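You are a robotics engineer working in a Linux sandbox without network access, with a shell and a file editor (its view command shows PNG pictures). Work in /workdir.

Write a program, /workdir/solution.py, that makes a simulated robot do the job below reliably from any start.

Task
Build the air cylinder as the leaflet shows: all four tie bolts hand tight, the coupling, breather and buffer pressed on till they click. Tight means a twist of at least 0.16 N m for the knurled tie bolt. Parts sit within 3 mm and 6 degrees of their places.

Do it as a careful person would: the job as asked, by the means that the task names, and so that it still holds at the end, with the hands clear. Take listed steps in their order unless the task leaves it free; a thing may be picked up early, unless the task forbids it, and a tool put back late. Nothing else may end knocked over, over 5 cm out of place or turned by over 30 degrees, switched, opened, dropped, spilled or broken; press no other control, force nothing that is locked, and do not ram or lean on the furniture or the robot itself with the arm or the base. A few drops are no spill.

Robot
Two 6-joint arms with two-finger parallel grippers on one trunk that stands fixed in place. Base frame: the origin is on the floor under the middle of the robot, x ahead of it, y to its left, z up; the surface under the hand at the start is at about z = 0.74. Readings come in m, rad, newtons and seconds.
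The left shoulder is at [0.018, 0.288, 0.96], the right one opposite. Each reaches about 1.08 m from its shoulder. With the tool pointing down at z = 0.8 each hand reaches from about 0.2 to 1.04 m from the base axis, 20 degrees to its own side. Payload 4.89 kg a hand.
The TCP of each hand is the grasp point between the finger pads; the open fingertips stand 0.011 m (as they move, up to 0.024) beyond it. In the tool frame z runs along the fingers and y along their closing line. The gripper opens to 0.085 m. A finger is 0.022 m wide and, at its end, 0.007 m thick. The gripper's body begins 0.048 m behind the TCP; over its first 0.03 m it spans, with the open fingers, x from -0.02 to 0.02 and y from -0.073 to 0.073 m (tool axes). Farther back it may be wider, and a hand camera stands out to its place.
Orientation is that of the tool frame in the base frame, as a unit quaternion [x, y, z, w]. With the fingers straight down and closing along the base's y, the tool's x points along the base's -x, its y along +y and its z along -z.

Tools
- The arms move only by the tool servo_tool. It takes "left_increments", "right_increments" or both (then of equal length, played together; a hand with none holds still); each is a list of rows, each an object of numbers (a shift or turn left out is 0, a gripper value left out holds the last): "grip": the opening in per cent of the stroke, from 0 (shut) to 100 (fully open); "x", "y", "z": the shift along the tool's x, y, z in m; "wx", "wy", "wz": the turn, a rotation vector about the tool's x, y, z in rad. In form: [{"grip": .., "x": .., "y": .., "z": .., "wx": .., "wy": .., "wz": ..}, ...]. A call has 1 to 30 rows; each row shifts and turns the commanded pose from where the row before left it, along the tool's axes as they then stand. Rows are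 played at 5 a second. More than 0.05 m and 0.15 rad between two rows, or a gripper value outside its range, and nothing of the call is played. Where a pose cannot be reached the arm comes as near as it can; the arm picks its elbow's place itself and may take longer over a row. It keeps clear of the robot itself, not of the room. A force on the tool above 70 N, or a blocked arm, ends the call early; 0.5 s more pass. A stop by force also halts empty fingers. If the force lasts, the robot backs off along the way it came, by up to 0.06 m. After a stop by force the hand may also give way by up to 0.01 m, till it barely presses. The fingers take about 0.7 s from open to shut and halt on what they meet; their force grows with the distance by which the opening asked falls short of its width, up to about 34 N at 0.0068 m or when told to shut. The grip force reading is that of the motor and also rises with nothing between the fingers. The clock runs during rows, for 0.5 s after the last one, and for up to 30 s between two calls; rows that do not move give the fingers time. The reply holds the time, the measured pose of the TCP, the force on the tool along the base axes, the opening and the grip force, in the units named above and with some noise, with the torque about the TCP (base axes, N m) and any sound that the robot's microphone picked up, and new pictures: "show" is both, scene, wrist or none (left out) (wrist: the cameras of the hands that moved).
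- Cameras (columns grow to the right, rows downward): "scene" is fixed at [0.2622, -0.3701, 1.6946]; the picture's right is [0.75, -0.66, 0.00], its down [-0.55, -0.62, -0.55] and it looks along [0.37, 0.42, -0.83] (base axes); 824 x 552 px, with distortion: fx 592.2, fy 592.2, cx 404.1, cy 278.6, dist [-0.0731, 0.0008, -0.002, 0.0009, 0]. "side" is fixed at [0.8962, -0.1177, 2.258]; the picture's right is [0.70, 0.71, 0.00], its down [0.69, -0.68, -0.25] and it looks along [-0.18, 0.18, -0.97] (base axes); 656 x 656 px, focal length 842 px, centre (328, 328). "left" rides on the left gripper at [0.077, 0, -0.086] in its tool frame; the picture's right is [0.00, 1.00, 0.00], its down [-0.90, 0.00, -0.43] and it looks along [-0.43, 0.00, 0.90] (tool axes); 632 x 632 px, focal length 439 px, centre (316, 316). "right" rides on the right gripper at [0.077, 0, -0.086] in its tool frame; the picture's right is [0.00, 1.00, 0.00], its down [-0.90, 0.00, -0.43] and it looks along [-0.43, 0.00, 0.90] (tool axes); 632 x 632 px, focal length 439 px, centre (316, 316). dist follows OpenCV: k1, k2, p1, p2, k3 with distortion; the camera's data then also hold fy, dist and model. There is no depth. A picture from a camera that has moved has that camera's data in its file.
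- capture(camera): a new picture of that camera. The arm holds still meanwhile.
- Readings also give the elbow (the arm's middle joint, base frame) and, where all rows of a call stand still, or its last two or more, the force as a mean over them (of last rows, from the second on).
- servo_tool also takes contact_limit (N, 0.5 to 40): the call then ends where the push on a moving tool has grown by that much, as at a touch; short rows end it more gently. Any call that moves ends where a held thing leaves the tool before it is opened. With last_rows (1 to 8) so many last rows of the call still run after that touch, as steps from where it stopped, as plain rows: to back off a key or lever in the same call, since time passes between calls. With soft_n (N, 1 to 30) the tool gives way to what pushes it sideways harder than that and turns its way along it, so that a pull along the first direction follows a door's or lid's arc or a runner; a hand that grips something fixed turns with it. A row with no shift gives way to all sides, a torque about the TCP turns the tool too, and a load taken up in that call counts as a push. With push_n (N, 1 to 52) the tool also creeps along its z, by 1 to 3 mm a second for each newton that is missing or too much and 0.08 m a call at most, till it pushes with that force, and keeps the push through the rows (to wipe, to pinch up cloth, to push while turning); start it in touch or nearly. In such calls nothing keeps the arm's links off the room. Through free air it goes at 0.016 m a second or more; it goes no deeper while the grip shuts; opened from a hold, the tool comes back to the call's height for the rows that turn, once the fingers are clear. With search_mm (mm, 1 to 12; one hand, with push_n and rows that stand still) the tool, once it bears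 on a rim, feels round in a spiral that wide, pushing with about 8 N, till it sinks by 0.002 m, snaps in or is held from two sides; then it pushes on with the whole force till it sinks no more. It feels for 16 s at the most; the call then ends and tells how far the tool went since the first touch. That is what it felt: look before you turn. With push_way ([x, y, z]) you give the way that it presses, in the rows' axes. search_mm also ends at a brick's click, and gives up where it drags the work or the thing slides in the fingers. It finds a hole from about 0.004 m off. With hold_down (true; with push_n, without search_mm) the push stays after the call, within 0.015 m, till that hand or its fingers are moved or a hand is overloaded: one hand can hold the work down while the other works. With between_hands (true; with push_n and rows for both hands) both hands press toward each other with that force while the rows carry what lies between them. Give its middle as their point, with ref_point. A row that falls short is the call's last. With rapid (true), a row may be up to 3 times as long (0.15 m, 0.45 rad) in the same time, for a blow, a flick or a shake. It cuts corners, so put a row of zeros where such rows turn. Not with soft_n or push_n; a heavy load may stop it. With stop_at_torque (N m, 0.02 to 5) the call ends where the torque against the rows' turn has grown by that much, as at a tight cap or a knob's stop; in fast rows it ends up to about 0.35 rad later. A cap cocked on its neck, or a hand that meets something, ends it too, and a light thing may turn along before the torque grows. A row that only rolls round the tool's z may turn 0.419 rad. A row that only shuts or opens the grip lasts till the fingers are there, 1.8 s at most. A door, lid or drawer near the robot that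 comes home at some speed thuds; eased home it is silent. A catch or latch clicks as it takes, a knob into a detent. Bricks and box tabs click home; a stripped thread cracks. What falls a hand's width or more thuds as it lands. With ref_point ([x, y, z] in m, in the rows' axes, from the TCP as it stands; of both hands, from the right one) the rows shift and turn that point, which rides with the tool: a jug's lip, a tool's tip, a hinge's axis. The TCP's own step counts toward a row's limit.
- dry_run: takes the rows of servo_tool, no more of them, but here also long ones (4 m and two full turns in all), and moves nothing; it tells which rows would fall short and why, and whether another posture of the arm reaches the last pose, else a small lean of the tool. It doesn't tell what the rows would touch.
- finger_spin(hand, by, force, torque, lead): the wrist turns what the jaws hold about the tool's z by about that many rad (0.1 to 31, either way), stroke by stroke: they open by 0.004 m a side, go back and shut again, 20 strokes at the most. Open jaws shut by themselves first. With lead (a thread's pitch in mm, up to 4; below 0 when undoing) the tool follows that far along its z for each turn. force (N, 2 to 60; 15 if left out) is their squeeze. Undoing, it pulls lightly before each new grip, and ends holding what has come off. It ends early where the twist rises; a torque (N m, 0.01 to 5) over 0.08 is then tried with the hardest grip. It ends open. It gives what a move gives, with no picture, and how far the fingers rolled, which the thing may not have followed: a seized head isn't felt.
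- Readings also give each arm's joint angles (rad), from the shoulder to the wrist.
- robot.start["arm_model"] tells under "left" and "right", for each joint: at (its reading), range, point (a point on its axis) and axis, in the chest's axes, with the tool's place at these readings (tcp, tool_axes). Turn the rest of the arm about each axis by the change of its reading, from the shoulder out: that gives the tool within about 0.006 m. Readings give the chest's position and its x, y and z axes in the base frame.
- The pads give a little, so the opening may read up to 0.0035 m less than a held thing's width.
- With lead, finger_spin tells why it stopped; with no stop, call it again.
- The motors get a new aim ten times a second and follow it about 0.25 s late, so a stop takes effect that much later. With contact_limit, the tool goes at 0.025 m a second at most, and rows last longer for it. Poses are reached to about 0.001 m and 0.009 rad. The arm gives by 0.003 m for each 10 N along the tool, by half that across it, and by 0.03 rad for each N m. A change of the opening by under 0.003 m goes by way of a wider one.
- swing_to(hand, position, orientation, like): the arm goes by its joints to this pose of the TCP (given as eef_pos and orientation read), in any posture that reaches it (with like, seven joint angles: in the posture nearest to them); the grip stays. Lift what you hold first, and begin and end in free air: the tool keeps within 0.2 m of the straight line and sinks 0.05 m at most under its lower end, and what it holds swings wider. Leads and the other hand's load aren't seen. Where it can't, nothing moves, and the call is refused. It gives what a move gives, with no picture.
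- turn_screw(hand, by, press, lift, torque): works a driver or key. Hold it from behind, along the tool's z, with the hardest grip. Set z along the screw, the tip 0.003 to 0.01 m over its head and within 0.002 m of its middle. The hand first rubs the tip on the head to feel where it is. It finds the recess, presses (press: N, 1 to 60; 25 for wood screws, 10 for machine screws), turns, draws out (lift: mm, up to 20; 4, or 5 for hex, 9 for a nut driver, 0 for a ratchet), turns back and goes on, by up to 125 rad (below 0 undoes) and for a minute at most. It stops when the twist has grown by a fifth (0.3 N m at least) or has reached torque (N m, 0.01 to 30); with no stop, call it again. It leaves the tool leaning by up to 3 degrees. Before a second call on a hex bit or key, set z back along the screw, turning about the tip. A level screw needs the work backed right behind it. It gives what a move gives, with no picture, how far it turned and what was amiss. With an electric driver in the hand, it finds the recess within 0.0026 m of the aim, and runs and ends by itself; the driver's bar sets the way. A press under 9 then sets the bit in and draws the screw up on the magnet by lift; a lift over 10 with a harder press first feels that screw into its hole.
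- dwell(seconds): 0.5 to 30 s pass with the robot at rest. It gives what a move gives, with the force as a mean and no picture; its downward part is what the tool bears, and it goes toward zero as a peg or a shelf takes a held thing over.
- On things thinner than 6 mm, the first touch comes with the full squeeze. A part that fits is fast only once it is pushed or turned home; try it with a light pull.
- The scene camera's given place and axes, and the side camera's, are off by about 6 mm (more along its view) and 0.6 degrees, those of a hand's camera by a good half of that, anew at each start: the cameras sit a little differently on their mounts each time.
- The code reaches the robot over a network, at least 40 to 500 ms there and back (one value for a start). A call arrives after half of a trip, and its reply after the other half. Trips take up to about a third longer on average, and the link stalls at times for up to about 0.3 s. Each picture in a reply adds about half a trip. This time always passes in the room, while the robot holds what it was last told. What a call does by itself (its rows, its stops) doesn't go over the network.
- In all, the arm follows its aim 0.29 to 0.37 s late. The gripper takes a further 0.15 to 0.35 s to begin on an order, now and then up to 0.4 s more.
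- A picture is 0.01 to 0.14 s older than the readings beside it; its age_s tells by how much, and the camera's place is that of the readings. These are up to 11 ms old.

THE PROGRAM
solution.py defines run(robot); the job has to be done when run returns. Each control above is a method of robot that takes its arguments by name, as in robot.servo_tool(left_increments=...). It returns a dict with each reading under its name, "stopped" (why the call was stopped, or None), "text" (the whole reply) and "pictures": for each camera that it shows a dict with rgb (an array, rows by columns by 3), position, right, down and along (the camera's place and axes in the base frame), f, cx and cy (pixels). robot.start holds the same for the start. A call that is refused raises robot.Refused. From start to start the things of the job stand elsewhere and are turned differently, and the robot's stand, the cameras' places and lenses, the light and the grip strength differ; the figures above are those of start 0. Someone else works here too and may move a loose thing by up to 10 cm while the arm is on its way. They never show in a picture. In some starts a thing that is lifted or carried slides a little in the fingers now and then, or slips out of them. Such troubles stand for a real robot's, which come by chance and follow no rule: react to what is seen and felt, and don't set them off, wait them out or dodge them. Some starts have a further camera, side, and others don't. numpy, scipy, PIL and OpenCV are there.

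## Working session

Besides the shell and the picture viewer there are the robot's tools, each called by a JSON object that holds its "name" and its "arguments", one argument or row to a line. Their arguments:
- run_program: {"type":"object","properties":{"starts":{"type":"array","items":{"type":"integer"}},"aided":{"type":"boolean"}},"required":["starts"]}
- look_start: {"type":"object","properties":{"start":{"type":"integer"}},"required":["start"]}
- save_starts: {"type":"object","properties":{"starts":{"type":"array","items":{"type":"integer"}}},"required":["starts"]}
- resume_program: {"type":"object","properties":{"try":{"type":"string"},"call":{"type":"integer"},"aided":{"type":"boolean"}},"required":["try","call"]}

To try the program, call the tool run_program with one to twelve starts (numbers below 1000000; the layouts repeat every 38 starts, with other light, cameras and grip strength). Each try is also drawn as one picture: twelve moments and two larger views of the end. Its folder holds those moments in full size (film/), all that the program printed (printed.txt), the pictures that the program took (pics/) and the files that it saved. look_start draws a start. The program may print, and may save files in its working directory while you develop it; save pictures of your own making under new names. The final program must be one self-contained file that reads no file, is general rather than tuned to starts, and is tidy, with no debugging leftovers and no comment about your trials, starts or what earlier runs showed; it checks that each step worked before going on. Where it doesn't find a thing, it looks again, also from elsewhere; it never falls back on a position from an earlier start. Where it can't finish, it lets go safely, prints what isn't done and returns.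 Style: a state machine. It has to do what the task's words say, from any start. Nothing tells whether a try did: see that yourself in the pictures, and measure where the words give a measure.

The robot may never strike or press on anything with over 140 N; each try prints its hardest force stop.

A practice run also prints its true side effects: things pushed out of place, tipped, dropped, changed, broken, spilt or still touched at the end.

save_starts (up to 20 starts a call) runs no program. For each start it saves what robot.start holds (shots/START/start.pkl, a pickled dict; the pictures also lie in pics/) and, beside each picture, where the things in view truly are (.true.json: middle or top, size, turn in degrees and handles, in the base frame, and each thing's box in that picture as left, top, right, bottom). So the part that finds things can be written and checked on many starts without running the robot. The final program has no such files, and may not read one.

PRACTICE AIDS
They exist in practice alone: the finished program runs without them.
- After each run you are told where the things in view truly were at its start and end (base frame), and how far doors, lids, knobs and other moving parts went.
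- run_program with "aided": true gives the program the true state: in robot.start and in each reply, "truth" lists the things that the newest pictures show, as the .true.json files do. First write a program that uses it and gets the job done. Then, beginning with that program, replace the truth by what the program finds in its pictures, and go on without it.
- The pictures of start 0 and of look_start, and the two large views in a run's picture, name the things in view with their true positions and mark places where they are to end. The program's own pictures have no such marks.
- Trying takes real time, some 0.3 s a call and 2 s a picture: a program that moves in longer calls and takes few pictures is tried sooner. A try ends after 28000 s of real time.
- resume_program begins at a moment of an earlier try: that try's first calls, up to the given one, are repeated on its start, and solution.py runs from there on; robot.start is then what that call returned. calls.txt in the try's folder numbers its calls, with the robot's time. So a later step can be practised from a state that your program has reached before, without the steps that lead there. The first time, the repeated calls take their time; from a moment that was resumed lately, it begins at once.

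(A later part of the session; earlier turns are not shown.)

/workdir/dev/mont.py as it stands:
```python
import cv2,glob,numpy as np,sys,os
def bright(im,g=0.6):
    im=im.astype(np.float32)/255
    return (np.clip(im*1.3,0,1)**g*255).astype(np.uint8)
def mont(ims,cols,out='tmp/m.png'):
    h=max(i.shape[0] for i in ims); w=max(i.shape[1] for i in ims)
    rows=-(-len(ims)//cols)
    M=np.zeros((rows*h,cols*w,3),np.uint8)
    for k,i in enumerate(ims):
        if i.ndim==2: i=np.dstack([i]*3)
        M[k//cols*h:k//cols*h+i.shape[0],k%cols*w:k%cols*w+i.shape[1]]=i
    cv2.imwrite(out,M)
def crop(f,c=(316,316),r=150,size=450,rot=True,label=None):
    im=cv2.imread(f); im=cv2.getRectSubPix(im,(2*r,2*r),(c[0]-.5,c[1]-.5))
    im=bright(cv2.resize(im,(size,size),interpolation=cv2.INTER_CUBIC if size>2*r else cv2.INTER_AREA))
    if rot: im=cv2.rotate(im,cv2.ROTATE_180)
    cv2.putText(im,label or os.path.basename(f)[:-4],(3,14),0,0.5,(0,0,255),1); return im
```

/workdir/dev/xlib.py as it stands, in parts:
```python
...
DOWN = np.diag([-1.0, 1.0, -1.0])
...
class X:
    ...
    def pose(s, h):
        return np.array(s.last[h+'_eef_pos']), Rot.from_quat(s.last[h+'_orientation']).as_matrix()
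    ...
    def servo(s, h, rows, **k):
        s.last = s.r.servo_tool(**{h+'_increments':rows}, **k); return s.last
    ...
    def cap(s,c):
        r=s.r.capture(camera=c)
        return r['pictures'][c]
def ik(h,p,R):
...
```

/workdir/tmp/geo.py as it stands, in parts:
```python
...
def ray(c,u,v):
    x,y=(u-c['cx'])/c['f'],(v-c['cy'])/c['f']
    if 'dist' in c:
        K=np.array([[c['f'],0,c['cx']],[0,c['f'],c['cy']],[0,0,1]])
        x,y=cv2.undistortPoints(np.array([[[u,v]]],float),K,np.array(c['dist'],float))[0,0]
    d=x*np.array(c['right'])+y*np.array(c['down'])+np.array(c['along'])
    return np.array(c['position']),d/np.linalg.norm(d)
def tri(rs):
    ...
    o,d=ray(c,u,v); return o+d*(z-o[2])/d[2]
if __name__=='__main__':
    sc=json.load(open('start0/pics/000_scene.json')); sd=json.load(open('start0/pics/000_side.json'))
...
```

{"name": "run_program", "arguments": {
  "starts": [0],
  "aided": true
}}

```text
start 0: the program ran to its end; ended at 155 s after 80 calls; force stops 0; side effects: none; picture: runs/005_start0/film.png
truly, at the start (base frame, m): cushion ring middle [0.692, -0.249, 0.766], turned -84.0 degrees; cylinder barrel middle [0.652, 0.037, 0.782], turned -165.0 degrees; piston middle [0.641, 0.288, 0.798], turned -4.0 degrees; stop tube middle [0.671, 0.462, 0.751], turned 80.0 degrees; return spring middle [0.675, 0.383, 0.767], turned 155.0 degrees; cylinder head middle [0.817, 0.457, 0.755], turned -24.0 degrees; rod bush middle [0.894, -0.043, 0.748], turned 3.0 degrees; knurled tie bolt middle [0.816, -0.161, 0.81], turned -96.0 degrees; knurled tie bolt middle [0.813, -0.211, 0.81], turned -96.0 degrees; knurled tie bolt middle [0.807, -0.263, 0.81], turned -96.0 degrees; knurled tie bolt middle [0.802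, -0.311, 0.81], turned -96.0 degrees; inlet coupling middle [0.671, -0.051, 0.758], turned 125.0 degrees; breather middle [0.65, -0.378, 0.755], turned 5.0 degrees; rod buffer middle [0.766, -0.088, 0.748], turned -147.0 degrees; fittings board middle [0.689, -0.224, 0.754], turned -84.0 degrees; bolt stand middle [0.809, -0.237, 0.765], turned -96.0 degrees
truly, at the end (base frame, m): cushion ring middle [0.692, -0.249, 0.766], turned -84.0 degrees; cylinder barrel middle [0.652, 0.037, 0.782], turned -165.0 degrees; piston middle [0.641, 0.288, 0.798], turned -4.0 degrees; stop tube middle [0.671, 0.462, 0.751], turned 80.0 degrees; return spring middle [0.675, 0.383, 0.767], turned 155.0 degrees; cylinder head middle [0.817, 0.457, 0.755], turned -24.0 degrees; rod bush middle [0.894, -0.043, 0.748], turned 3.0 degrees; knurled tie bolt middle [0.816, -0.161, 0.81], turned -96.0 degrees; knurled tie bolt middle [0.813, -0.211, 0.81], turned -96.0 degrees; knurled tie bolt middle [0.807, -0.263, 0.81], turned -96.0 degrees; knurled tie bolt middle [0.802, -0.311, 0.81], turned -96.0 degrees; inlet coupling middle [0.671, -0.051, 0.758], turned 125.0 degrees; breather middle [0.65, -0.378, 0.755], turned 5.0 degrees; rod buffer middle [0.766, -0.088, 0.748], turned -147.0 degrees; fittings board middle [0.689, -0.224, 0.754], turned -84.0 degrees; bolt stand middle [0.809, -0.237, 0.765], turned -96.0 degrees
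39]  ['left hand out of reach, approached as far as the arm can: row 1 (row 1: joint 3 at its end (1 is at the shoulder); short by 0.004 m and 0.0 rad)']
go [0.955 0.25  0.9  ] 65.1 [951.2 250.3 899.9] [-0.002 -0.006  0.   ] [-0.2, -0.6, -0.5] 0.0852 q3 0.075 0.038 [0.816 0.093 0.039]  ['left hand out of reach, approached as far as the arm can: row 1 (row 1: joint 3 at its end (1 is at the shoulder); short by 0.003 m and 0.0 rad)']
cal 68.9 [770.6  54.3 862.7] [0.002 0.002 0.   ] [-1.4, -0.9, -0.4] 0.0852 q3 1.068 0.305 [0.704 1.067 0.307]  
cal 72.2 [733.6  46.  852.9] [-0.002 -0.431 -0.002] [-0.3, -0.3, -0.3] 0.0852 q3 1.553 0.347 [0.583 1.554 0.347]  
cal 75.7 [714.9 150.9 982.7] [-0.002  0.006 -0.002] [1.1, -0.2, -0.1] 0.0852 q3 1.293 0.195 [0.653 1.292 0.196]  
cal 80.3 [778.3  39.1 864. ] [-0.002 -0.002  1.305] [-0.3, -0.2, -0.1] 0.0852 q3 1.005 1.627 [0.716 1.005 1.628]  
cal 84.7 [762.1  69.9 860.8] [-0.401  0.179  2.268] [-0.1, 0.0, -0.4] 0.0852 q3 1.464 2.552 [0.608 1.465 2.554]  
cal 90.7 [684.8 -30.2 936. ] [-0.006 -0.259  0.008] [-0.6, 0.8, 0.0] 0.0852 q3 1.349 0.48 [0.638 1.35  0.481]  
cal 95.4 [776.   59.5 863.3] [ 0.     0.004 -1.304] [-0.6, -0.4, 0.0] 0.0852 q3 1.052 -1.005 [ 0.707  1.053 -1.005]  
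cal 99.6 [764.7  31.  862.2] [ 0.407  0.18  -2.271] [-0.6, -0.4, -0.5] 0.0852 q3 1.133 -1.88 [ 0.689  1.134 -1.881]  
cal 105.9 [684.3  98.6 936.2] [ 0.008 -0.255  0.002] [-0.3, -0.1, -0.1] 0.0852 q3 1.6 0.305 [0.57  1.599 0.305]  
cal 114.0 [770.5  47.  865.5] [-0.002  0.     0.   ] [0.6, -0.5, 0.0] 0.0851 q3 0.789 0.424 [0.754 0.788 0.424]  
cal 117.2 [732.6  52.6 851.5] [ 0.004 -0.429  0.   ] [0.5, 0.1, -0.8] 0.0851 q3 1.34 0.469 [0.641 1.34  0.469]  
cal 120.7 [712.1 149.7 981.8] [-0.004 -0.002  0.   ] [0.0, -1.4, 0.4] 0.0851 q3 0.403 0.564 [0.8   0.403 0.564]  
cal 125.3 [776.9  40.4 862.7] [0.004 0.004 1.299] [-0.1, 0.7, -0.2] 0.0851 q3 0.775 -0.885 [ 0.757  0.775 -0.887]  
cal 129.6 [763.3  68.2 862.3] [-0.412  0.187  2.267] [0.4, 0.2, 0.6] 0.0851 q3 0.817 -1.761 [ 0.75   0.815 -1.76 ]  
cal 135.6 [682.8 -33.1 936.7] [ 0.002 -0.253  0.002] [0.1, -0.3, -0.2] 0.0851 q3 1.487 0.391 [0.602 1.487 0.391]  
cal 140.3 [778.9  61.3 863.1] [ 0.004 -0.006 -1.299] [0.4, 0.5, -0.6] 0.0851 q3 0.705 1.733 [0.767 0.704 1.734]  
cal 144.5 [763.5  30.8 861.6] [ 0.41   0.187 -2.273] [0.1, -0.3, -1.6] 0.0851 q3 1.285 2.69 [0.655 1.284 2.689]  
cal 150.8 [681.8  99.9 937. ] [ 0.002 -0.253 -0.004] [-0.4, 0.1, -0.6] 0.0851 q3 1.168 0.559 [0.682 1.166 0.56 ]
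```

```bash
cd /workdir; d=$(ls -d runs/* | tail -1); ls $d; head -37 $d/printed.txt
```

```text
cal.pkl
calls.txt
film
film.png
pics
printed.txt
solution.py
go [ 0.5 -0.4  1. ] 1.6 [ 499.7 -400.2 1000.6] [-0.002 -0.004  0.   ] [-0.4, 0.4, 0.4] 0.0851 q3 2.049 -0.264 [ 0.425  2.049 -0.264]  
go [0.75 0.2  0.85] 4.2 [747.9 201.2 846.6] [ 0.     0.002 -0.002] [0.6, 0.4, 0.5] 0.0852 q3 1.407 0.12 [0.623 1.408 0.119]  
dwell 5.5 [747.8 201.  846.8] [0. 0. 0.] [-0.6, -0.1, 0.4] 0.0852 q3 1.41 0.12 [0.623 1.409 0.122]  
dwell 6.8 [747.8 201.1 846.7] [0. 0. 0.] [0.2, 0.5, -0.1] 0.0852 q3 1.41 0.12 [0.623 1.41  0.121]  
zero 7.8 [747.8 201.1 846.8] [0. 0. 0.] [-0.3, -1.1, 0.2] 0.0852 q3 1.41 0.12 [0.623 1.41  0.121]  
go [0.85 0.25 0.8 ] 9.4 [851.  247.6 803.3] [-0.002  0.004  0.   ] [0.2, -0.2, 0.1] 0.0852 q3 1.065 0.047 [0.704 1.063 0.048]  
zero 10.5 [850.8 247.6 803.5] [0. 0. 0.] [-0.3, 1.1, -0.2] 0.0852 q3 1.07 0.047 [0.703 1.068 0.048]  
zero 11.6 [850.8 247.6 803.4] [0. 0. 0.] [0.7, 0.1, -0.2] 0.0852 q3 1.07 0.047 [0.703 1.068 0.048]  
go [0.85 0.25 0.8 ] 12.6 [850.  251.2 800.6] [0. 0. 0.] [0.1, 0.8, -0.4] 0.0852 q3 1.079 0.044 [0.702 1.077 0.044]  
go [0.85 0.25 0.8 ] 13.7 [850.4 250.1 799. ] [0. 0. 0.] [-0.7, 0.4, -0.4] 0.0852 q3 1.075 0.044 [0.702 1.075 0.045]  
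go [0.85 0.25 0.8 ] 14.7 [850.4 250.1 799.2] [0. 0. 0.] [-0.6, -0.3, 0.2] 0.0852 q3 1.075 0.044 [0.702 1.075 0.045]  
d0.0003 15.8 [850.3 250.1 800.2] [0. 0. 0.] [0.0, 0.5, -0.1] 0.0852 q3 1.075 0.044 [0.702 1.075 0.045]  
d0.0003 16.8 [851.2 249.7 800.1] [0. 0. 0.] [1.0, -0.2, -0.8] 0.0852 q3 1.07 0.045 [0.703 1.07  0.046]  
d0.0003 17.9 [851.7 250.2 800. ] [0. 0. 0.] [-0.3, -0.1, 0.3] 0.0852 q3 1.068 0.044 [0.703 1.069 0.045]  
d-0.0003 18.9 [851.7 250.2 800.1] [0. 0. 0.] [-0.3, -0.5, 0.1] 0.0852 q3 1.068 0.044 [0.703 1.069 0.045]  
d-0.0003 20.0 [851.7 250.2 800.1] [0. 0. 0.] [0.3, 0.4, 0.3] 0.0852 q3 1.068 0.044 [0.703 1.069 0.045]  
d-0.0003 21.0 [850.5 250.1 800.3] [0. 0. 0.] [0.3, -0.5, 0.0] 0.0852 q3 1.075 0.044 [0.702 1.074 0.045]  
go [0.85  0.25  0.772] 22.1 [850.7 250.  771.3] [0. 0. 0.] [-0.6, -0.8, 0.6] 0.0852 q3 1.086 0.045 [0.7   1.086 0.045]  
go [0.85  0.25  0.745] 29.4 [850.4 249.5 750.8] [0. 0. 0.] [-0.9, 1.6, 1.0] 0.0852 q3 1.093 0.045 [0.698 1.093 0.046] stopped in row 24 (left hand): the force on the tool changed by as much as was asked; the commanded pose now lies on the row's line, as far along as the tool got ["stopped in row 24 (left hand): the force on the tool changed by as much as was asked; the commanded pose now lies on the row's line, as far along as the tool got"]
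dwell 30.6 [850.4 249.5 750.8] [0. 0. 0.] [0.1, 0.1, -0.4] 0.0852 q3 1.094 0.045 [0.698 1.093 0.046]  
go [0.85  0.25  0.772] 32.3 [848.5 250.9 771.9] [0. 0. 0.] [0.3, 0.2, -0.6] 0.0514 q3 1.098 0.044 [0.697 1.097 0.044]  
go [0.85  0.25  0.745] 37.2 [850.7 250.  760.7] [0. 0. 0.] [0.8, -0.4, 0.6] 0.0514 q3 1.089 0.045 [0.699 1.09  0.045] stopped in row 13 (left hand): the force on the tool changed by as much as was asked; the commanded pose now lies on the row's line, as far along as the tool got ["stopped in row 13 (left hand): the force on the tool changed by as much as was asked; the commanded pose now lies on the row's line, as far along as the tool got"]
dwell 38.5 [850.8 250.  760.7] [0. 0. 0.] [0.3, 0.3, -0.4] 0.0514 q3 1.089 0.045 [0.699 1.089 0.045]  
go [0.85  0.25  0.772] 40.1 [849.8 250.3 772. ] [0. 0. 0.] [1.1, -0.5, -0.2] 0.0213 q3 1.091 0.044 [0.699 1.091 0.045]  
go [0.85  0.25  0.745] 44.7 [850.  251.2 764.1] [0. 0. 0.] [-0.1, -0.3, 0.9] 0.0213 q3 1.093 0.044 [0.698 1.093 0.044] stopped in row 11 (left hand): the force on the tool changed by as much as was asked; the commanded pose now lies on the row's line, as far along as the tool got ["stopped in row 11 (left hand): the force on the tool changed by as much as was asked; the commanded pose now lies on the row's line, as far along as the tool got"]
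dwell 46.0 [850.  251.2 764.1] [0. 0. 0.] [-0.4, 0.1, 1.1] 0.0213 q3 1.093 0.044 [0.698 1.093 0.044]  
go [0.85  0.25  0.772] 47.7 [850.1 249.8 772.5] [0. 0. 0.] [-0.1, -0.1, 0.0] 0.0 q3 1.089 0.045 [0.699 1.088 0.046]  
go [0.85  0.25  0.745] 52.5 [849.4 248.8 763.8] [0. 0. 0.] [0.0, -0.2, 0.5] 0.0 q3 1.093 0.047 [0.698 1.094 0.047] stopped in row 12 (left hand): the force on the tool changed by as much as was asked; the commanded pose now lies on the row's line, as far along as the tool got ["stopped in row 12 (left hand): the force on the tool changed by as much as was asked; the commanded pose now lies on the row's line, as far along as the tool got"]
dwell 53.8 [849.5 248.8 763.8] [0. 0. 0.] [-0.4, -0.1, 0.1] 0.0 q3 1.093 0.047 [0.698 1.093 0.047]  
go [0.85 0.25 0.9 ] 55.4 [846.7 250.4 901.3] [-0.002  0.     0.   ] [0.6, 0.9, -1.1] 0.0852 q3 1.0 0.044 [0.717 1.    0.044]  
go [0.92 0.25 0.9 ] 57.1 [924.6 248.8 900.2] [-0.002  0.     0.   ] [0.0, -0.9, -0.2] 0.0852 q3 0.494 0.042 [0.792 0.494 0.042]  
go [0.92 0.25 0.9 ] 58.1 [918.8 250.8 899.1] [-0.002 -0.002  0.   ] [-0.8, 0.8, 0.7] 0.0852 q3 0.555 0.04 [0.786 0.557 0.04 ]  
go [0.94 0.25 0.9 ] 59.5 [939.8 249.4 899. ] [0.004 0.004 0.   ] [-0.7, -0.6, 0.2] 0.0852 q3 0.297 0.042 [0.808 0.299 0.042]  
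go [0.94 0.25 0.9 ] 60.5 [939.9 250.8 900.2] [-0.002 -0.002  0.   ] [-1.0, 0.5, -0.1] 0.0852 q3 0.326 0.038 [0.806 0.326 0.039]  
go [0.947 0.25  0.9  ] 62.0 [948.  250.3 900.3] [0.006 0.002 0.   ] [1.0, -0.1, -0.1] 0.0852 q3 0.133 0.04 [0.816 0.12  0.042]  
go [0.947 0.25  0.9  ] 63.0 [946.2 250.2 899.9] [-0.002 -0.004  0.   ] [-0.2, -0.2, -0.5] 0.0852 q3 0.223 0.038 [0.812 0.226 0.04 ]  
go [0.955 0.25  0.9  ] 64.1 [951.3 250.3 900.4] [-0.002 -0.006  0.   ] [-0.2, -1.1, -0.2] 0.0852 q3 0.075 0.038 [0.816 0.081 0.039]  ['left hand out of reach, approached as far as the arm can: row 1 (row 1: joint 3 at its end (1 is at the shoulder); short by 0.004 m and 0.0 rad)']
```

```bash
cd /workdir; cat dev/xlib.py > solution.py; cat >> solution.py <<'E'
def run(robot):
    x=X(robot); h='left'; x.rep=lambda *a:None
    out=open('log.txt','w')
    cmd=x.pose(h)[0].copy()
    def mv(ds,tag='',**k):
        nonlocal cmd
        rows=[dict(zip('xyz',map(float,DOWN@np.array(d)/1000))) for d in ds]
        p0=x.pose(h)[0]
        x.servo(h,rows,**k); D=np.sum(ds,0)/1000; cmd=cmd+D
        p,R=x.pose(h)
        print(tag,len(ds),np.round(D*1000,1),'err',np.round((p-cmd)*1000,1),'steperr',np.round((p-p0-D)*1000,1),np.round(Rot.from_matrix(R@DOWN).as_rotvec()*1000),file=out)
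    for i in range(3):
        mv([(25,10,-25)]*8); mv([(-25,-10,25)]*8)
    mv([(25,10,-25)]*8)
    for i in range(3):
        mv([(0,0,30)]); mv([(0,0,-30)])
    for i in range(3):
        mv([(0,0,4)]); mv([(0,0,-4)])
    for i in range(4):
        mv([(0,0,4),(0,0,0),(0,0,-4)])
    for i in range(4):
        mv([(0.3,0.3,4),(0,0,0),(0,0,-4)])
    for i in range(4):
        mv([(-0.3,-0.3,4),(0,0,0),(0,0,-4)])
    for i in range(4):
        mv([(0,0,-1)]*5)
    for i in range(4):
        mv([(0,0,-3)]*2,'cl',contact_limit=5)
    for i in range(3): mv([(0,3,0)])
    for i in range(3): mv([(0,-3,0)])
    for i in range(3): mv([(3,0,0)])
    for i in range(3): mv([(-3,0,0)])
    out.close()
E
```

```text
(no output)
```

{"name": "run_program", "arguments": {
  "starts": [0],
  "aided": true
}}

```text
start 0: the program ran to its end; ended at 73 s after 51 calls; force stops 0; side effects: none; picture: runs/006_start0/film.png
truly, at the start (base frame, m): cushion ring middle [0.692, -0.249, 0.766], turned -84.0 degrees; cylinder barrel middle [0.652, 0.037, 0.782], turned -165.0 degrees; piston middle [0.641, 0.288, 0.798], turned -4.0 degrees; stop tube middle [0.671, 0.462, 0.751], turned 80.0 degrees; return spring middle [0.675, 0.383, 0.767], turned 155.0 degrees; cylinder head middle [0.817, 0.457, 0.755], turned -24.0 degrees; rod bush middle [0.894, -0.043, 0.748], turned 3.0 degrees; knurled tie bolt middle [0.816, -0.161, 0.81], turned -96.0 degrees; knurled tie bolt middle [0.813, -0.211, 0.81], turned -96.0 degrees; knurled tie bolt middle [0.807, -0.263, 0.81], turned -96.0 degrees; knurled tie bolt middle [0.802, -0.311, 0.81], turned -96.0 degrees; inlet coupling middle [0.671, -0.051, 0.758], turned 125.0 degrees; breather middle [0.65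, -0.378, 0.755], turned 5.0 degrees; rod buffer middle [0.766, -0.088, 0.748], turned -147.0 degrees; fittings board middle [0.689, -0.224, 0.754], turned -84.0 degrees; bolt stand middle [0.809, -0.237, 0.765], turned -96.0 degrees
truly, at the end (base frame, m): cushion ring middle [0.692, -0.249, 0.766], turned -84.0 degrees; cylinder barrel middle [0.652, 0.037, 0.782], turned -165.0 degrees; piston middle [0.641, 0.288, 0.798], turned -4.0 degrees; stop tube middle [0.671, 0.462, 0.751], turned 80.0 degrees; return spring middle [0.675, 0.383, 0.767], turned 155.0 degrees; cylinder head middle [0.817, 0.457, 0.755], turned -24.0 degrees; rod bush middle [0.894, -0.043, 0.748], turned 3.0 degrees; knurled tie bolt middle [0.816, -0.161, 0.81], turned -96.0 degrees; knurled tie bolt middle [0.813, -0.211, 0.81], turned -96.0 degrees; knurled tie bolt middle [0.807, -0.263, 0.81], turned -96.0 degrees; knurled tie bolt middle [0.802, -0.311, 0.81], turned -96.0 degrees; inlet coupling middle [0.671, -0.051, 0.758], turned 125.0 degrees; breather middle [0.65, -0.378, 0.755], turned 5.0 degrees; rod buffer middle [0.766, -0.088, 0.748], turned -147.0 degrees; cylinder base middle [0.8, 0.05, 0.758], turned -90.0 degrees; fittings board middle [0.689, -0.224, 0.754], turned -84.0 degrees
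```

```bash
cd /workdir; d=$(ls -d runs/* | tail -1); cat $d/log.txt
```

```text
 8 [ 200.   80. -200.] err [-1.4  0.3 -0.7] steperr [-1.4  0.3 -0.7] [-2.  2. -2.]
 8 [-200.  -80.  200.] err [-3.2  1.8 -3.5] steperr [-1.8  1.5 -2.8] [ 0. -2.  0.]
 8 [ 200.   80. -200.] err [-2.6  0.   0. ] steperr [ 0.6 -1.8  3.5] [-2.  2. -2.]
 8 [-200.  -80.  200.] err [-1.  -1.6 -1.1] steperr [ 1.6 -1.6 -1.1] [ 0. -2.  0.]
 8 [ 200.   80. -200.] err [-0.8 -0.2 -4. ] steperr [ 0.2  1.4 -2.9] [-2.  2. -2.]
 8 [-200.  -80.  200.] err [1.5 0.2 1.1] steperr [2.3 0.4 5.1] [ 0. -2.  0.]
 8 [ 200.   80. -200.] err [-3.   2.1 -3.7] steperr [-4.5  1.9 -4.8] [-2.  2.  0.]
 1 [ 0.  0. 30.] err [-1.3  1.2 -3.1] steperr [ 1.7 -0.9  0.6] [0. 0. 0.]
 1 [  0.   0. -30.] err [-0.9  2.7 -3.1] steperr [0.4 1.5 0. ] [0. 0. 0.]
 1 [ 0.  0. 30.] err [ 0.7  0.  -2.6] steperr [ 1.6 -2.7  0.5] [0. 0. 0.]
 1 [  0.   0. -30.] err [-0.7 -3.5 -0.9] steperr [-1.4 -3.5  1.7] [0. 0. 0.]
 1 [ 0.  0. 30.] err [ 1.3 -2.6 -0.1] steperr [2.  0.9 0.8] [0. 0. 0.]
 1 [  0.   0. -30.] err [ 0.3 -0.6 -1.5] steperr [-1.   2.  -1.4] [0. 0. 0.]
 1 [0. 0. 4.] err [ 0.2 -0.2 -1.1] steperr [-0.1  0.4  0.4] [0. 0. 0.]
 1 [ 0.  0. -4.] err [ 0.2 -0.5 -0.4] steperr [ 0.  -0.3  0.7] [0. 0. 0.]
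 1 [0. 0. 4.] err [ 0.1 -0.3 -0.8] steperr [-0.1  0.2 -0.4] [0. 0. 0.]
 1 [ 0.  0. -4.] err [ 0.4 -0.3 -0.8] steperr [ 0.3  0.  -0. ] [0. 0. 0.]
 1 [0. 0. 4.] err [ 0.  -0.3 -0.9] steperr [-0.4  0.  -0.1] [0. 0. 0.]
 1 [ 0.  0. -4.] err [-0.7  0.4 -0.6] steperr [-0.7  0.7  0.3] [0. 0. 0.]
 3 [0. 0. 0.] err [-0.8  0.4 -0.2] steperr [-0.1  0.   0.4] [0. 0. 0.]
 3 [0. 0. 0.] err [-0.8  0.4 -1. ] steperr [ 0.   0.  -0.8] [0. 0. 0.]
 3 [0. 0. 0.] err [ 0.1 -0.3 -0.7] steperr [ 0.9 -0.7  0.3] [0. 0. 0.]
 3 [0. 0. 0.] err [0.4 0.3 0.8] steperr [0.3 0.6 1.5] [0. 0. 0.]
 3 [0.3 0.3 0. ] err [-0.3 -0.8  0.8] steperr [-0.7 -1.1  0. ] [0. 0. 0.]
 3 [0.3 0.3 0. ] err [-0.7  0.4  1.3] steperr [-0.4  1.2  0.5] [0. 0. 0.]
 3 [0.3 0.3 0. ] err [-0.2  0.7  0.5] steperr [ 0.5  0.3 -0.8] [0. 0. 0.]
 3 [0.3 0.3 0. ] err [ 0.2  0.6 -0.7] steperr [ 0.4 -0.1 -1.2] [0. 0. 0.]
 3 [-0.3 -0.3  0. ] err [ 0.  -0.1 -0.3] steperr [-0.2 -0.7  0.4] [0. 0. 0.]
 3 [-0.3 -0.3  0. ] err [ 1.  -0.3  0.3] steperr [ 1.  -0.2  0.6] [0. 0. 0.]
 3 [-0.3 -0.3  0. ] err [-0.3  0.2 -0.1] steperr [-1.3  0.5 -0.4] [0. 0. 0.]
 3 [-0.3 -0.3  0. ] err [-0.7 -0.5 -0.9] steperr [-0.4 -0.7 -0.8] [0. 0. 0.]
 5 [ 0.  0. -5.] err [-0.1  0.1  0.1] steperr [0.6 0.6 1. ] [0. 0. 0.]
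 5 [ 0.  0. -5.] err [-0.2  0.1  0. ] steperr [-0.1  0.  -0.1] [0. 0. 0.]
 5 [ 0.  0. -5.] err [0.2 0.5 0.6] steperr [0.4 0.4 0.6] [0. 0. 0.]
 5 [ 0.  0. -5.] err [-0.6 -0.3  0.3] steperr [-0.8 -0.8 -0.3] [0. 0. 0.]
cl 2 [ 0.  0. -6.] err [-0.3 -0.5 -0.4] steperr [ 0.3 -0.2 -0.7] [0. 0. 0.]
cl 2 [ 0.  0. -6.] err [-0.2 -0.5  0.1] steperr [0.1 0.  0.5] [0. 0. 0.]
cl 2 [ 0.  0. -6.] err [-0.7 -0.3  0. ] steperr [-0.5  0.2 -0.1] [0. 0. 0.]
cl 2 [ 0.  0. -6.] err [0.  0.4 0.5] steperr [0.7 0.7 0.5] [0. 0. 0.]
 1 [0. 3. 0.] err [-0.1  0.2  0.5] steperr [-0.1 -0.2  0. ] [0. 0. 0.]
 1 [0. 3. 0.] err [-0.5  0.1  0.6] steperr [-0.4 -0.1  0.1] [0. 0. 0.]
 1 [0. 3. 0.] err [-0.4  0.2 -0.5] steperr [ 0.1  0.1 -1.1] [0. 0. 0.]
 1 [ 0. -3.  0.] err [-0.3  0.3 -0.2] steperr [0.1 0.1 0.3] [0. 0. 0.]
 1 [ 0. -3.  0.] err [ 0.1  0.1 -0.2] steperr [ 0.4 -0.2  0. ] [0. 0. 0.]
 1 [ 0. -3.  0.] err [ 0.3 -0.2  0.8] steperr [ 0.2 -0.3  1. ] [0. 0. 0.]
 1 [3. 0. 0.] err [0.3 0.  0.9] steperr [0.  0.2 0.1] [0. 0. 0.]
 1 [3. 0. 0.] err [-0.2  0.3 -0.4] steperr [-0.5  0.3 -1.3] [0. 0. 0.]
 1 [3. 0. 0.] err [-0.4 -1.  -0.5] steperr [-0.2 -1.3 -0.1] [0. 0. 0.]
 1 [-3.  0.  0.] err [-0.6 -0.3  0.1] steperr [-0.2  0.7  0.6] [ 0. -2.  0.]
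 1 [-3.  0.  0.] err [0.1 0.2 0. ] steperr [ 0.7  0.5 -0.1] [0. 0. 0.]
 1 [-3.  0.  0.] err [ 0.7  0.7 -0.1] steperr [ 0.6  0.5 -0.1] [0. 0. 0.]
```

```bash
cd /workdir; python3 -c "
import sys; sys.path.insert(0,'dev')
from mont import *
fs=sorted(glob.glob('runs/005_start0/pics/*.png'))[4:]
print(fs)
mont([crop(fs[i],r=150,size=750,rot=False) for i in (9,10,13,0)],2)
"
```

```text
['runs/005_start0/pics/054_left.png', 'runs/005_start0/pics/057_left.png', 'runs/005_start0/pics/059_left.png', 'runs/005_start0/pics/062_left.png', 'runs/005_start0/pics/064_left.png', 'runs/005_start0/pics/067_left.png', 'runs/005_start0/pics/070_left.png', 'runs/005_start0/pics/073_left.png', 'runs/005_start0/pics/076_left.png', 'runs/005_start0/pics/080_right.png', 'runs/005_start0/pics/082_right.png', 'runs/005_start0/pics/085_right.png', 'runs/005_start0/pics/087_right.png', 'runs/005_start0/pics/090_right.png', 'runs/005_start0/pics/092_right.png', 'runs/005_start0/pics/095_right.png', 'runs/005_start0/pics/098_right.png', 'runs/005_start0/pics/100_right.png']
```

View /workdir/tmp/m.png

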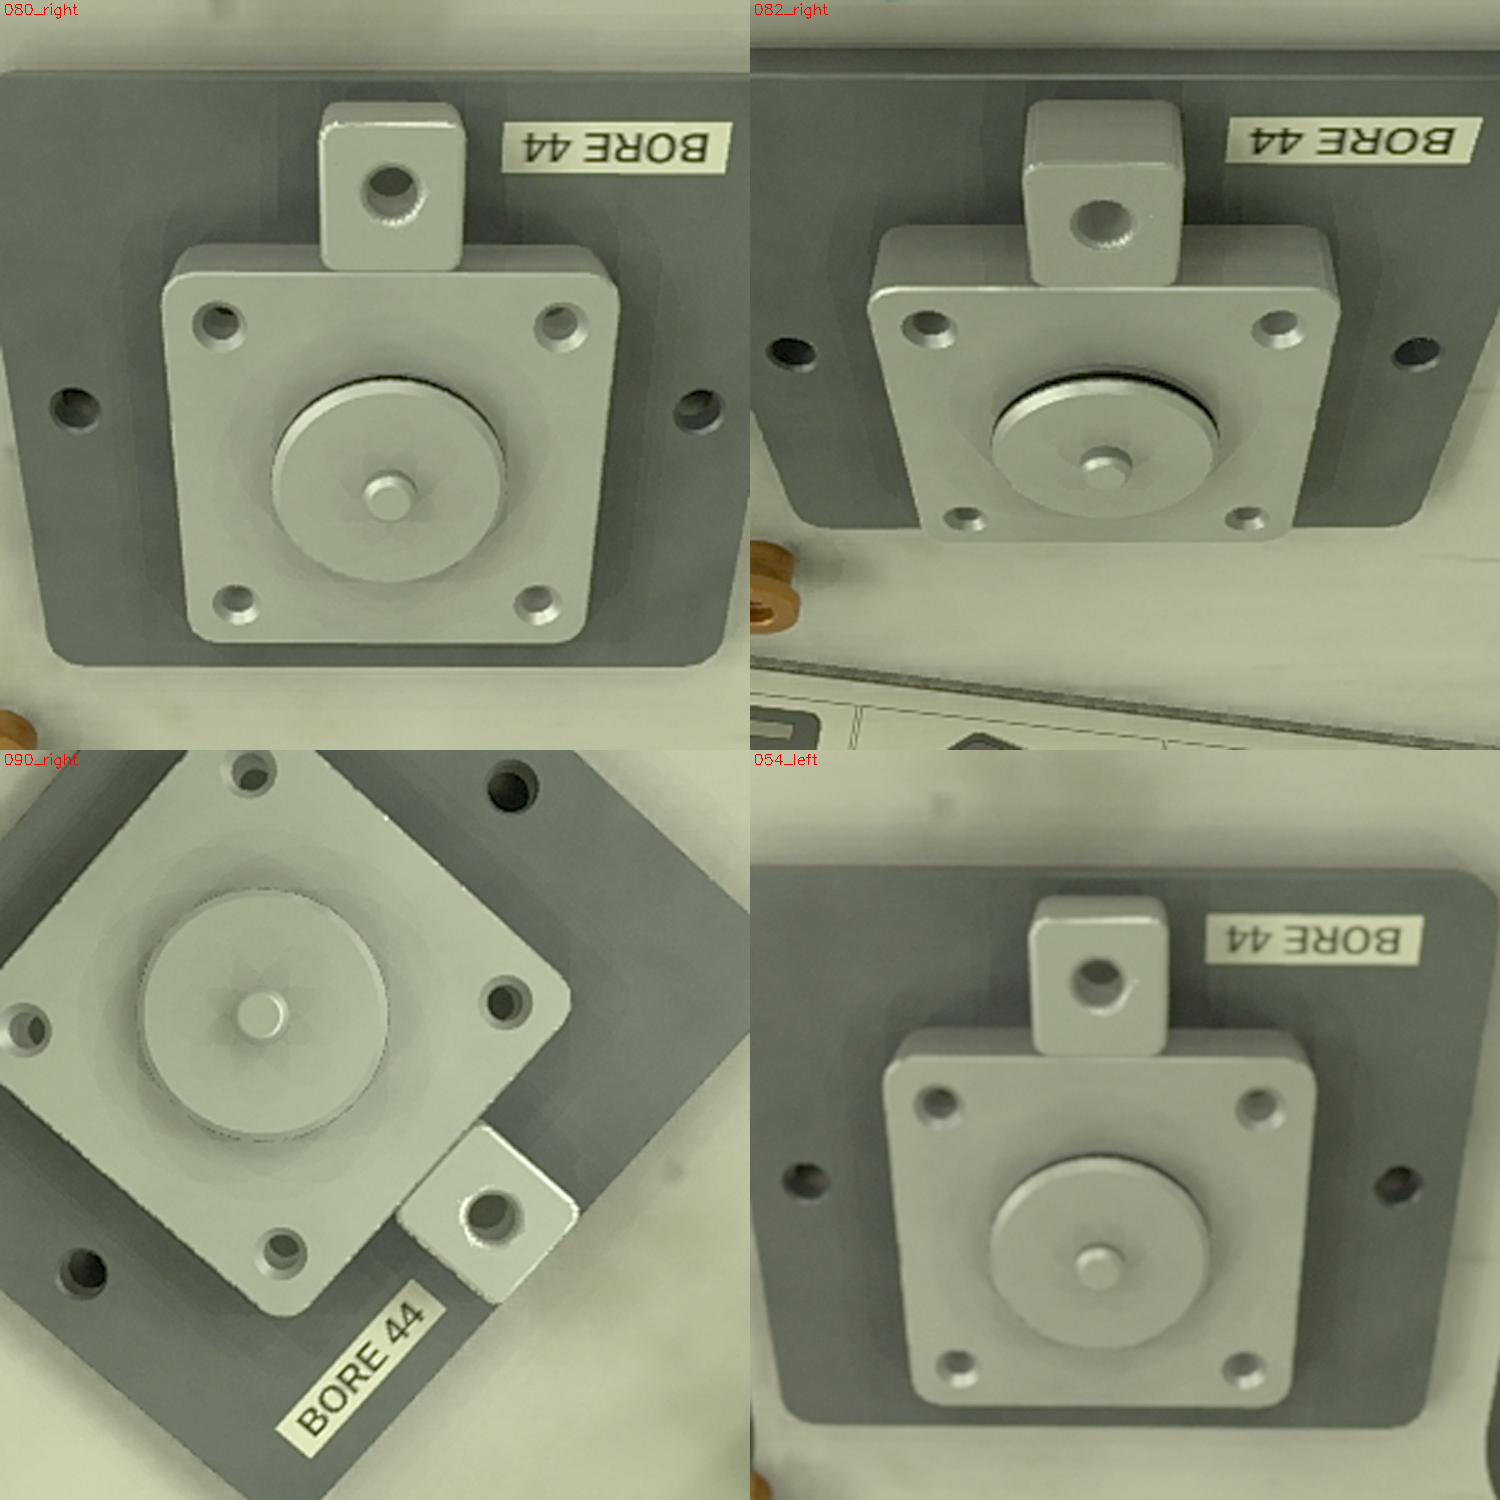

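```bash
cd /workdir; cat > dev/fit0.py <<'E'
import sys; sys.path.insert(0,'dev')
from mont import *
import pickle,json
from scipy.optimize import least_squares
from scipy.spatial.transform import Rotation as Rot
class View:
    def __init__(s,pic,mount):
        s.rgb=pic['rgb']; s.im=s.rgb.astype(np.float32); s.mount=mount
        s.p0=np.array(pic['position'])*1000; s.R0=Rot.from_matrix(np.array([pic['right'],pic['down'],pic['along']]).T).as_matrix()
        s.f=pic['f']; s.c=np.array([pic['cx'],pic['cy']])-0.5
    def pose(s):
        return s.p0+s.R0@s.mount[:3], s.R0@Rot.from_rotvec(s.mount[3:6]/1000).as_matrix()
    def proj(s,P):
        p,R=s.pose(); q=(P-p)@R; u=q[...,:2]/q[...,2:]
        u=u*(1+s.mount[6]/1000+s.mount[7]/1000*(u**2).sum(-1,keepdims=True))
        return u*s.f+s.c
    def onz(s,uv,z):
        p,R=s.pose(); d=R@np.r_[(np.array(uv)-s.c)/s.f,1]; return p+d*(z-p[2])/d[2]
def load(f,mount):
    pic=json.load(open(f[:-4]+'.json')); pic['rgb']=cv2.imread(f)[...,::-1].copy(); return View(pic,mount)
def box(x0,x1,y0,y1,z0,z1,r,ch=0.5):
    out=[]
    for z,i in((z0,0),(z1-ch,0),(z1,ch)):
        for k,(cx,cy) in enumerate([(x1-r,y1-r),(x0+r,y1-r),(x0+r,y0+r),(x1-r,y0+r)]):
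            a=np.linspace(0,np.pi/2,5)+k*np.pi/2
            out+=[[cx+(r-i)*np.cos(t),cy+(r-i)*np.sin(t),z] for t in a]
    return np.array(out)
def outline(v,solids,groups,step=3):
    H=[];U=[]
    for S in solids:
        u=v.proj(S); U.append(u); H.append(cv2.convexHull(u.astype(np.float32),returnPoints=False)[:,0])
    out=[]
    for k,(u,h) in enumerate(zip(U,H)):
        a,b=h,np.roll(h,-1); d=u[b]-u[a]; L=np.linalg.norm(d,axis=1); c=np.r_[0,np.cumsum(L)]
        t=np.arange(0,c[-1],step); i=np.searchsorted(c,t,'right')-1; w=(t-c[i])/L[i]
        q=u[a[i]]+d[i]*w[:,None]; n=np.c_[d[i,1],-d[i,0]]/L[i,None]
        ok=np.ones(len(q),bool)
        for j in range(len(U)):
            if j==k: continue
            poly=U[j][H[j]].astype(np.float32)
            dd=np.array([cv2.pointPolygonTest(poly,tuple(map(float,x)),True) for x in q])
            ok&=(dd<-4) if groups[j]>=groups[k] else (dd>4)
        out.append((a[i][ok],b[i][ok],w[ok],q[ok],n[ok]))
    return out
def search(v,q,n,r,pol):
    t=np.arange(-r-1,r+1.01,0.5); P=(q[:,None]+n[:,None]*t[:,None]).astype(np.float32)
    g=cv2.remap(cv2.GaussianBlur(v.im,(0,0),0.7),P[...,0],P[...,1],cv2.INTER_CUBIC)
    d=g[:,2:]-g[:,:-2]; s=-d.sum(-1)*pol if pol else np.abs(d).sum(-1)
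    i=s[:,1:-1].argmax(1)+1; k=np.arange(len(q)); a,b,c=s[k,i-1],s[k,i],s[k,i+1]
    ok=(b>=a)&(b>=c)&(b>10); off=t[i+1]+0.25*(a-c)/np.minimum(a-2*b+c,-1e-6)
    ok&=(q>8).all(1)&(q<624).all(1)&~((q[:,1]>380)&(np.abs(q[:,0]-316)>135))&(q[:,1]<600)
    return q+n*off[:,None],ok
def base(d):
    return [box(d[0],d[1],-d[2],d[2],0,d[3],d[4]),box(d[10],d[11],d[12],d[13],d[3]+0.2,d[3]+0.21,0.01,0),box(-d[5],d[5],-d[5],d[5],d[3],d[6],d[7]),box(d[8],-38,-d[9],d[9],d[3],d[14],3)]
if __name__=='__main__':
    log=pickle.load(open('runs/005_start0/cal.pkl','rb'))
    for hand in('right','left'):
      for intr in (0,1):
        m=np.zeros(8); V=[View(l['pictures'][h],m) for h,l in log if h==hand]
        if hand=='right' and not intr:
            v=V[0]
            for nm,uv,z in [('plate',(390,72),740),('plate',(390,666),750),('lab',(505,124),750),('lab',(725,173),750),('port',(392,193),766),('pf',(392,101),750),('h',(220,326),766),('h',(537,605),766)]: print(nm,v.onz(np.array(uv)/2.5+165.7,z)-[800,50,740])
            d0=np.array([-74,56,75,10,8,40,26,6,-65,12,-63,-54,20,60,26.])
        x=np.r_[np.zeros(8),800,50,740,0,d0]
        def world(x):
            R=Rot.from_rotvec([0,0,x[11]/1000]).as_matrix(); return [S@R.T+x[8:11] for S in base(x[12:])]
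        for r in (14,10,6,3,2,2):
            m[:]=x[:8]; obs=[]
            for v in V:
                o=[]
                for k,(a,b,w,q,n) in enumerate(outline(v,world(x),[0,1,2,2])):
                    if len(q)==0: continue
                    e,ok=search(v,q,n,r,[-1,1,1,1][k]); o.append((k,a[ok],b[ok],w[ok],e[ok],n[ok]))
                obs.append(o)
            def res(x,split=False):
                m[:]=x[:8]; W=world(x); out=[]
                for v,o in zip(V,obs):
                    rr=[]
                    for k,a,b,w,e,n in o:
                        u=v.proj(W[k]); rr.append(((u[a]*(1-w[:,None])+u[b]*w[:,None]-e)*n).sum(1))
                    out.append(np.concatenate(rr))
                return out if split else np.concatenate(out+[x[6:8]*(0.001 if intr and r<5 else 100),x[6:8].repeat(500)*(0 if intr and r<5 else 3),(x[12:]-d0)*0.1])
            x=least_squares(res,x,loss='soft_l1',f_scale=r/8).x
        np.set_printoptions(suppress=True,precision=2,linewidth=200)
        print(hand,x[:8],x[8:12],x[12:]); print(np.array([np.median(np.abs(r)) for r in res(x,True)]))
        d0=x[12:].copy()
        if not intr: np.save(f'tmp/mount_{hand}.npy',x[:8])
E
time python3 dev/fit0.py
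```

```text
plate [-69.23565128  -0.22042672   0.        ]
plate [64.32417913  0.40639879 10.        ]
lab [-61.69148424  20.76876501  10.        ]
lab [-52.54200424  62.29109782  10.        ]
port [-53.34950748  -0.07778471  26.        ]
pf [-6.58681769e+01  4.89982318e-02  1.00000000e+01]
h [-28.3307793  -31.42272966  26.        ]
h [34.58761581 30.6060885  26.        ]
right [-0.75  1.99  9.6  -0.15  5.69 -1.18 -0.   -0.  ] [806.95  50.1  742.38  -1.5 ] [-72.27  57.81  74.94   7.29   8.19  40.    26.     6.   -65.    12.   -64.84 -55.7   19.86  60.04  26.  ]
[0.32 0.14 0.08 0.17 0.19 0.1  0.23 0.36 0.16]
right [-0.76  1.98  9.84 -0.17  5.77 -1.23 -1.51  1.37] [806.94  50.1  742.38  -1.43] [-72.27  57.81  74.94   7.31   8.18  40.    26.     6.   -65.    12.   -64.85 -55.7   19.87  60.04  26.  ]
[0.32 0.14 0.08 0.17 0.19 0.09 0.23 0.36 0.12]
left [ 0.82 -1.72 -4.37  2.41 -3.57 -6.79 -0.   -0.  ] [807.96  49.86 742.89  -1.23] [-72.17  57.64  74.76   7.44   8.27  40.    26.     6.   -65.    12.   -64.93 -55.54  19.7   60.03  26.  ]
[0.25 0.11 0.15 0.35 0.22 0.16 0.18 0.3  0.15]
left [ 0.74 -1.74 -3.55  2.36 -3.27 -6.89 -4.07  2.34] [807.94  49.86 742.9   -1.11] [-72.15  57.63  74.76   7.49   8.26  40.    26.     6.   -65.    12.   -64.93 -55.55  19.7   60.01  26.  ]
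[0.25 0.1  0.1  0.39 0.23 0.1  0.19 0.29 0.13]
real	0m10.533s
user	0m16.823s
sys	0m0.239s
```

```bash
cd /workdir; sed -i 's/\[0,1,2,2\])/[0,1,1,1])/; s/d0=np.array(\[-74,56,75,10,8,40,26,6,-65,12,-63,-54/d0=np.array([-65,65,75,10,8,40,26,6,-65,12,-58,-49/' dev/fit0.py; python3 dev/fit0.py
```

```text
plate [-69.23565128  -0.22042672   0.        ]
plate [64.32417913  0.40639879 10.        ]
lab [-61.69148424  20.76876501  10.        ]
lab [-52.54200424  62.29109782  10.        ]
port [-53.34950748  -0.07778471  26.        ]
pf [-6.58681769e+01  4.89982318e-02  1.00000000e+01]
h [-28.3307793  -31.42272966  26.        ]
h [34.58761581 30.6060885  26.        ]
right [-0.77  1.86  9.69 -0.54  5.72 -1.21 -0.    0.  ] [804.74  50.04 742.32  -1.3 ] [-70.05  59.95  74.91   7.38   8.16  39.92  23.54   6.09 -65.95  11.93 -62.64 -53.49  19.91  60.06  23.36]
[0.33 0.16 0.11 0.21 0.25 0.11 0.31 0.29 0.2 ]
right [-0.79  1.87 10.03 -0.48  5.8  -1.29 -2.28  3.72] [804.73  50.04 742.32  -1.18] [-70.04  59.93  74.89   7.4    8.15  39.92  23.57   6.07 -65.96  11.93 -62.65 -53.5   19.91  60.05  23.36]
[0.32 0.15 0.1  0.21 0.25 0.1  0.32 0.29 0.14]
left [ 0.7  -1.71 -4.4   2.28 -3.24 -6.67 -0.   -0.  ] [805.67  49.79 742.93  -1.06] [-69.88  59.83  74.74   7.56   8.24  39.88  23.93   6.12 -65.82  12.01 -62.66 -53.28  19.76  60.07  23.66]
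[0.29 0.17 0.16 0.43 0.24 0.16 0.23 0.32 0.2 ]
left [ 0.66 -1.72 -3.47  2.27 -3.08 -6.81 -4.25  2.54] [805.63  49.79 742.94  -0.93] [-69.82  59.82  74.71   7.59   8.26  39.86  23.99   6.13 -65.79  11.99 -62.63 -53.25  19.76  60.05  23.68]
[0.28 0.16 0.14 0.44 0.21 0.11 0.25 0.32 0.16]
```

```bash
cd /workdir; cat > dev/fit1.py <<'E'
from fit0 import *
np.set_printoptions(suppress=True,precision=2,linewidth=200)
D=[-70,60,75,8,8,40,24,6,-66,12,-62.6,-53.4,19.9,60.05,24]
B=base(D)
log=pickle.load(open('runs/005_start0/cal.pkl','rb'))
for hand in('right','left'):
  for zfix in (0,1):
    m=np.load(f'tmp/mount_{hand}.npy'); V=[View(l['pictures'][h],m) for h,l in log if h==hand]
    x=np.r_[m[:6],805,50,742,0]
    def world(x):
        R=Rot.from_rotvec([0,0,x[9]/1000]).as_matrix(); return [S@R.T+x[6:9] for S in B]
    for r in (4,3,3):
        m[:6]=x[:6]; obs=[]
        for v in V:
            o=[]
            for k,(a,b,w,q,n) in enumerate(outline(v,world(x),[0,1,1,1])):
                if len(q)==0: continue
                e,ok=search(v,q,n,r,[-1,1,1,1][k]); o.append((k,a[ok],b[ok],w[ok],e[ok],n[ok]))
            obs.append(o)
        def r1(v,o,W):
            rr=[]
            for k,a,b,w,e,n in o:
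                u=v.proj(W[k]); rr.append(((u[a]*(1-w[:,None])+u[b]*w[:,None]-e)*n).sum(1))
            return np.concatenate(rr)
        def res(x):
            m[:6]=x[:6]; W=world(x)
            return np.concatenate([r1(v,o,W) for v,o in zip(V,obs)]+[np.full(300,(x[8]-740)*zfix*5)])
        x=least_squares(res,x,loss='soft_l1',f_scale=0.7).x
    print(hand,x); m[:6]=x[:6]
    for v,o in zip(V,obs):
        s=least_squares(lambda d:r1(v,o,world(x+np.r_[np.zeros(6),d])),np.zeros(4),loss='soft_l1',f_scale=0.2)
        print('   ',s.x,round(np.median(np.abs(s.fun)),2))
for h,l in log[:12:2]:
    p=l['pictures'][h]; R=Rot.from_quat(l[h+'_orientation']).as_matrix()
    print(R.T@(p['position']-l[h+'_eef_pos'])*1000,R.T@p['along']*1000)
E
python3 dev/fit1.py
```

```text
right [ -0.79   1.86   9.36  -0.67   5.75  -1.07 804.72  50.04 741.87  -0.88]
    [-0.19 -0.14 -0.    0.22] 0.08
    [ 0.26  0.04 -0.23 -0.08] 0.2
    [ 0.15 -0.22 -0.36 -0.54] 0.13
    [-0.04  0.08  0.16 -0.62] 0.12
    [ 0.13  0.01  0.1  -0.11] 0.14
    [ 0.36  0.22 -0.38 -0.19] 0.13
    [-0.01  0.2  -0.2  -0.67] 0.14
    [-0.08 -0.24  0.22 -0.14] 0.1
    [ 0.47  0.06 -0.39 -0.16] 0.17
right [ -0.79   1.41  11.     0.02   5.86  -2.44 804.98  50.08 740.06   0.41]
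    [-0.28 -0.15  0.05  0.29] 0.09
    [ 0.9   0.02  0.09 -0.28] 0.19
    [ 0.12 -0.23 -0.3  -0.44] 0.13
    [-0.27  0.24  0.24 -0.51] 0.12
    [ 0.17 -0.35  0.23 -0.2 ] 0.12
    [ 0.6   0.24 -0.37 -0.17] 0.12
    [-0.2   0.02 -0.14 -0.55] 0.14
    [-0.03  0.09  0.38 -0.05] 0.12
    [ 0.81  0.06 -0.21  0.02] 0.16
left [  0.67  -1.75  -5.     2.19  -3.09  -6.73 805.73  49.79 742.56  -0.5 ]
    [-0.09  0.13 -0.22 -0.32] 0.17
    [ 0.24  0.02 -0.36  0.54] 0.2
    [ 0.33 -0.25 -0.77 -1.05] 0.19
    [ 0.21  0.18  0.09 -0.23] 0.23
    [ 0.03 -0.16  0.12 -0.03] 0.18
    [ 0.69  0.44 -0.79 -0.04] 0.15
    [-0.04  0.04 -0.14 -0.95] 0.21
    [-0.11 -0.12  0.35 -0.37] 0.17
    [ 0.7  -0.28 -0.76  0.96] 0.19
left [  0.59  -2.37  -2.74   3.24  -2.49  -9.71 806.09  49.93 740.05   2.64]
    [-0.23  0.1  -0.15 -0.42] 0.18
    [ 1.1  -0.08  0.02  0.48] 0.23
    [ 0.36 -0.24 -0.73 -0.89] 0.19
    [-0.12  0.31  0.18 -0.27] 0.25
    [ 0.06 -0.76  0.3  -0.3 ] 0.18
    [ 0.9   0.44 -0.83 -0.26] 0.17
    [-0.31 -0.21 -0.1  -1.05] 0.21
    [ 0.02  0.25  0.55 -0.27] 0.19
    [ 1.23 -0.27 -0.55  0.95] 0.19
[ 76.27   0.17 -86.25] [-431.21   -0.51  902.24]
[ 76.32  -0.12 -86.04] [-430.92    0.36  902.33]
[ 77.55  -0.3  -86.02] [-430.48   -0.94  902.61]
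[ 76.43   0.68 -86.36] [-428.47    0.92  903.54]
[ 76.13  -0.02 -85.85] [-430.61   -0.51  902.62]
[ 77.36   0.17 -85.67] [-430.03    0.54  902.83]
```

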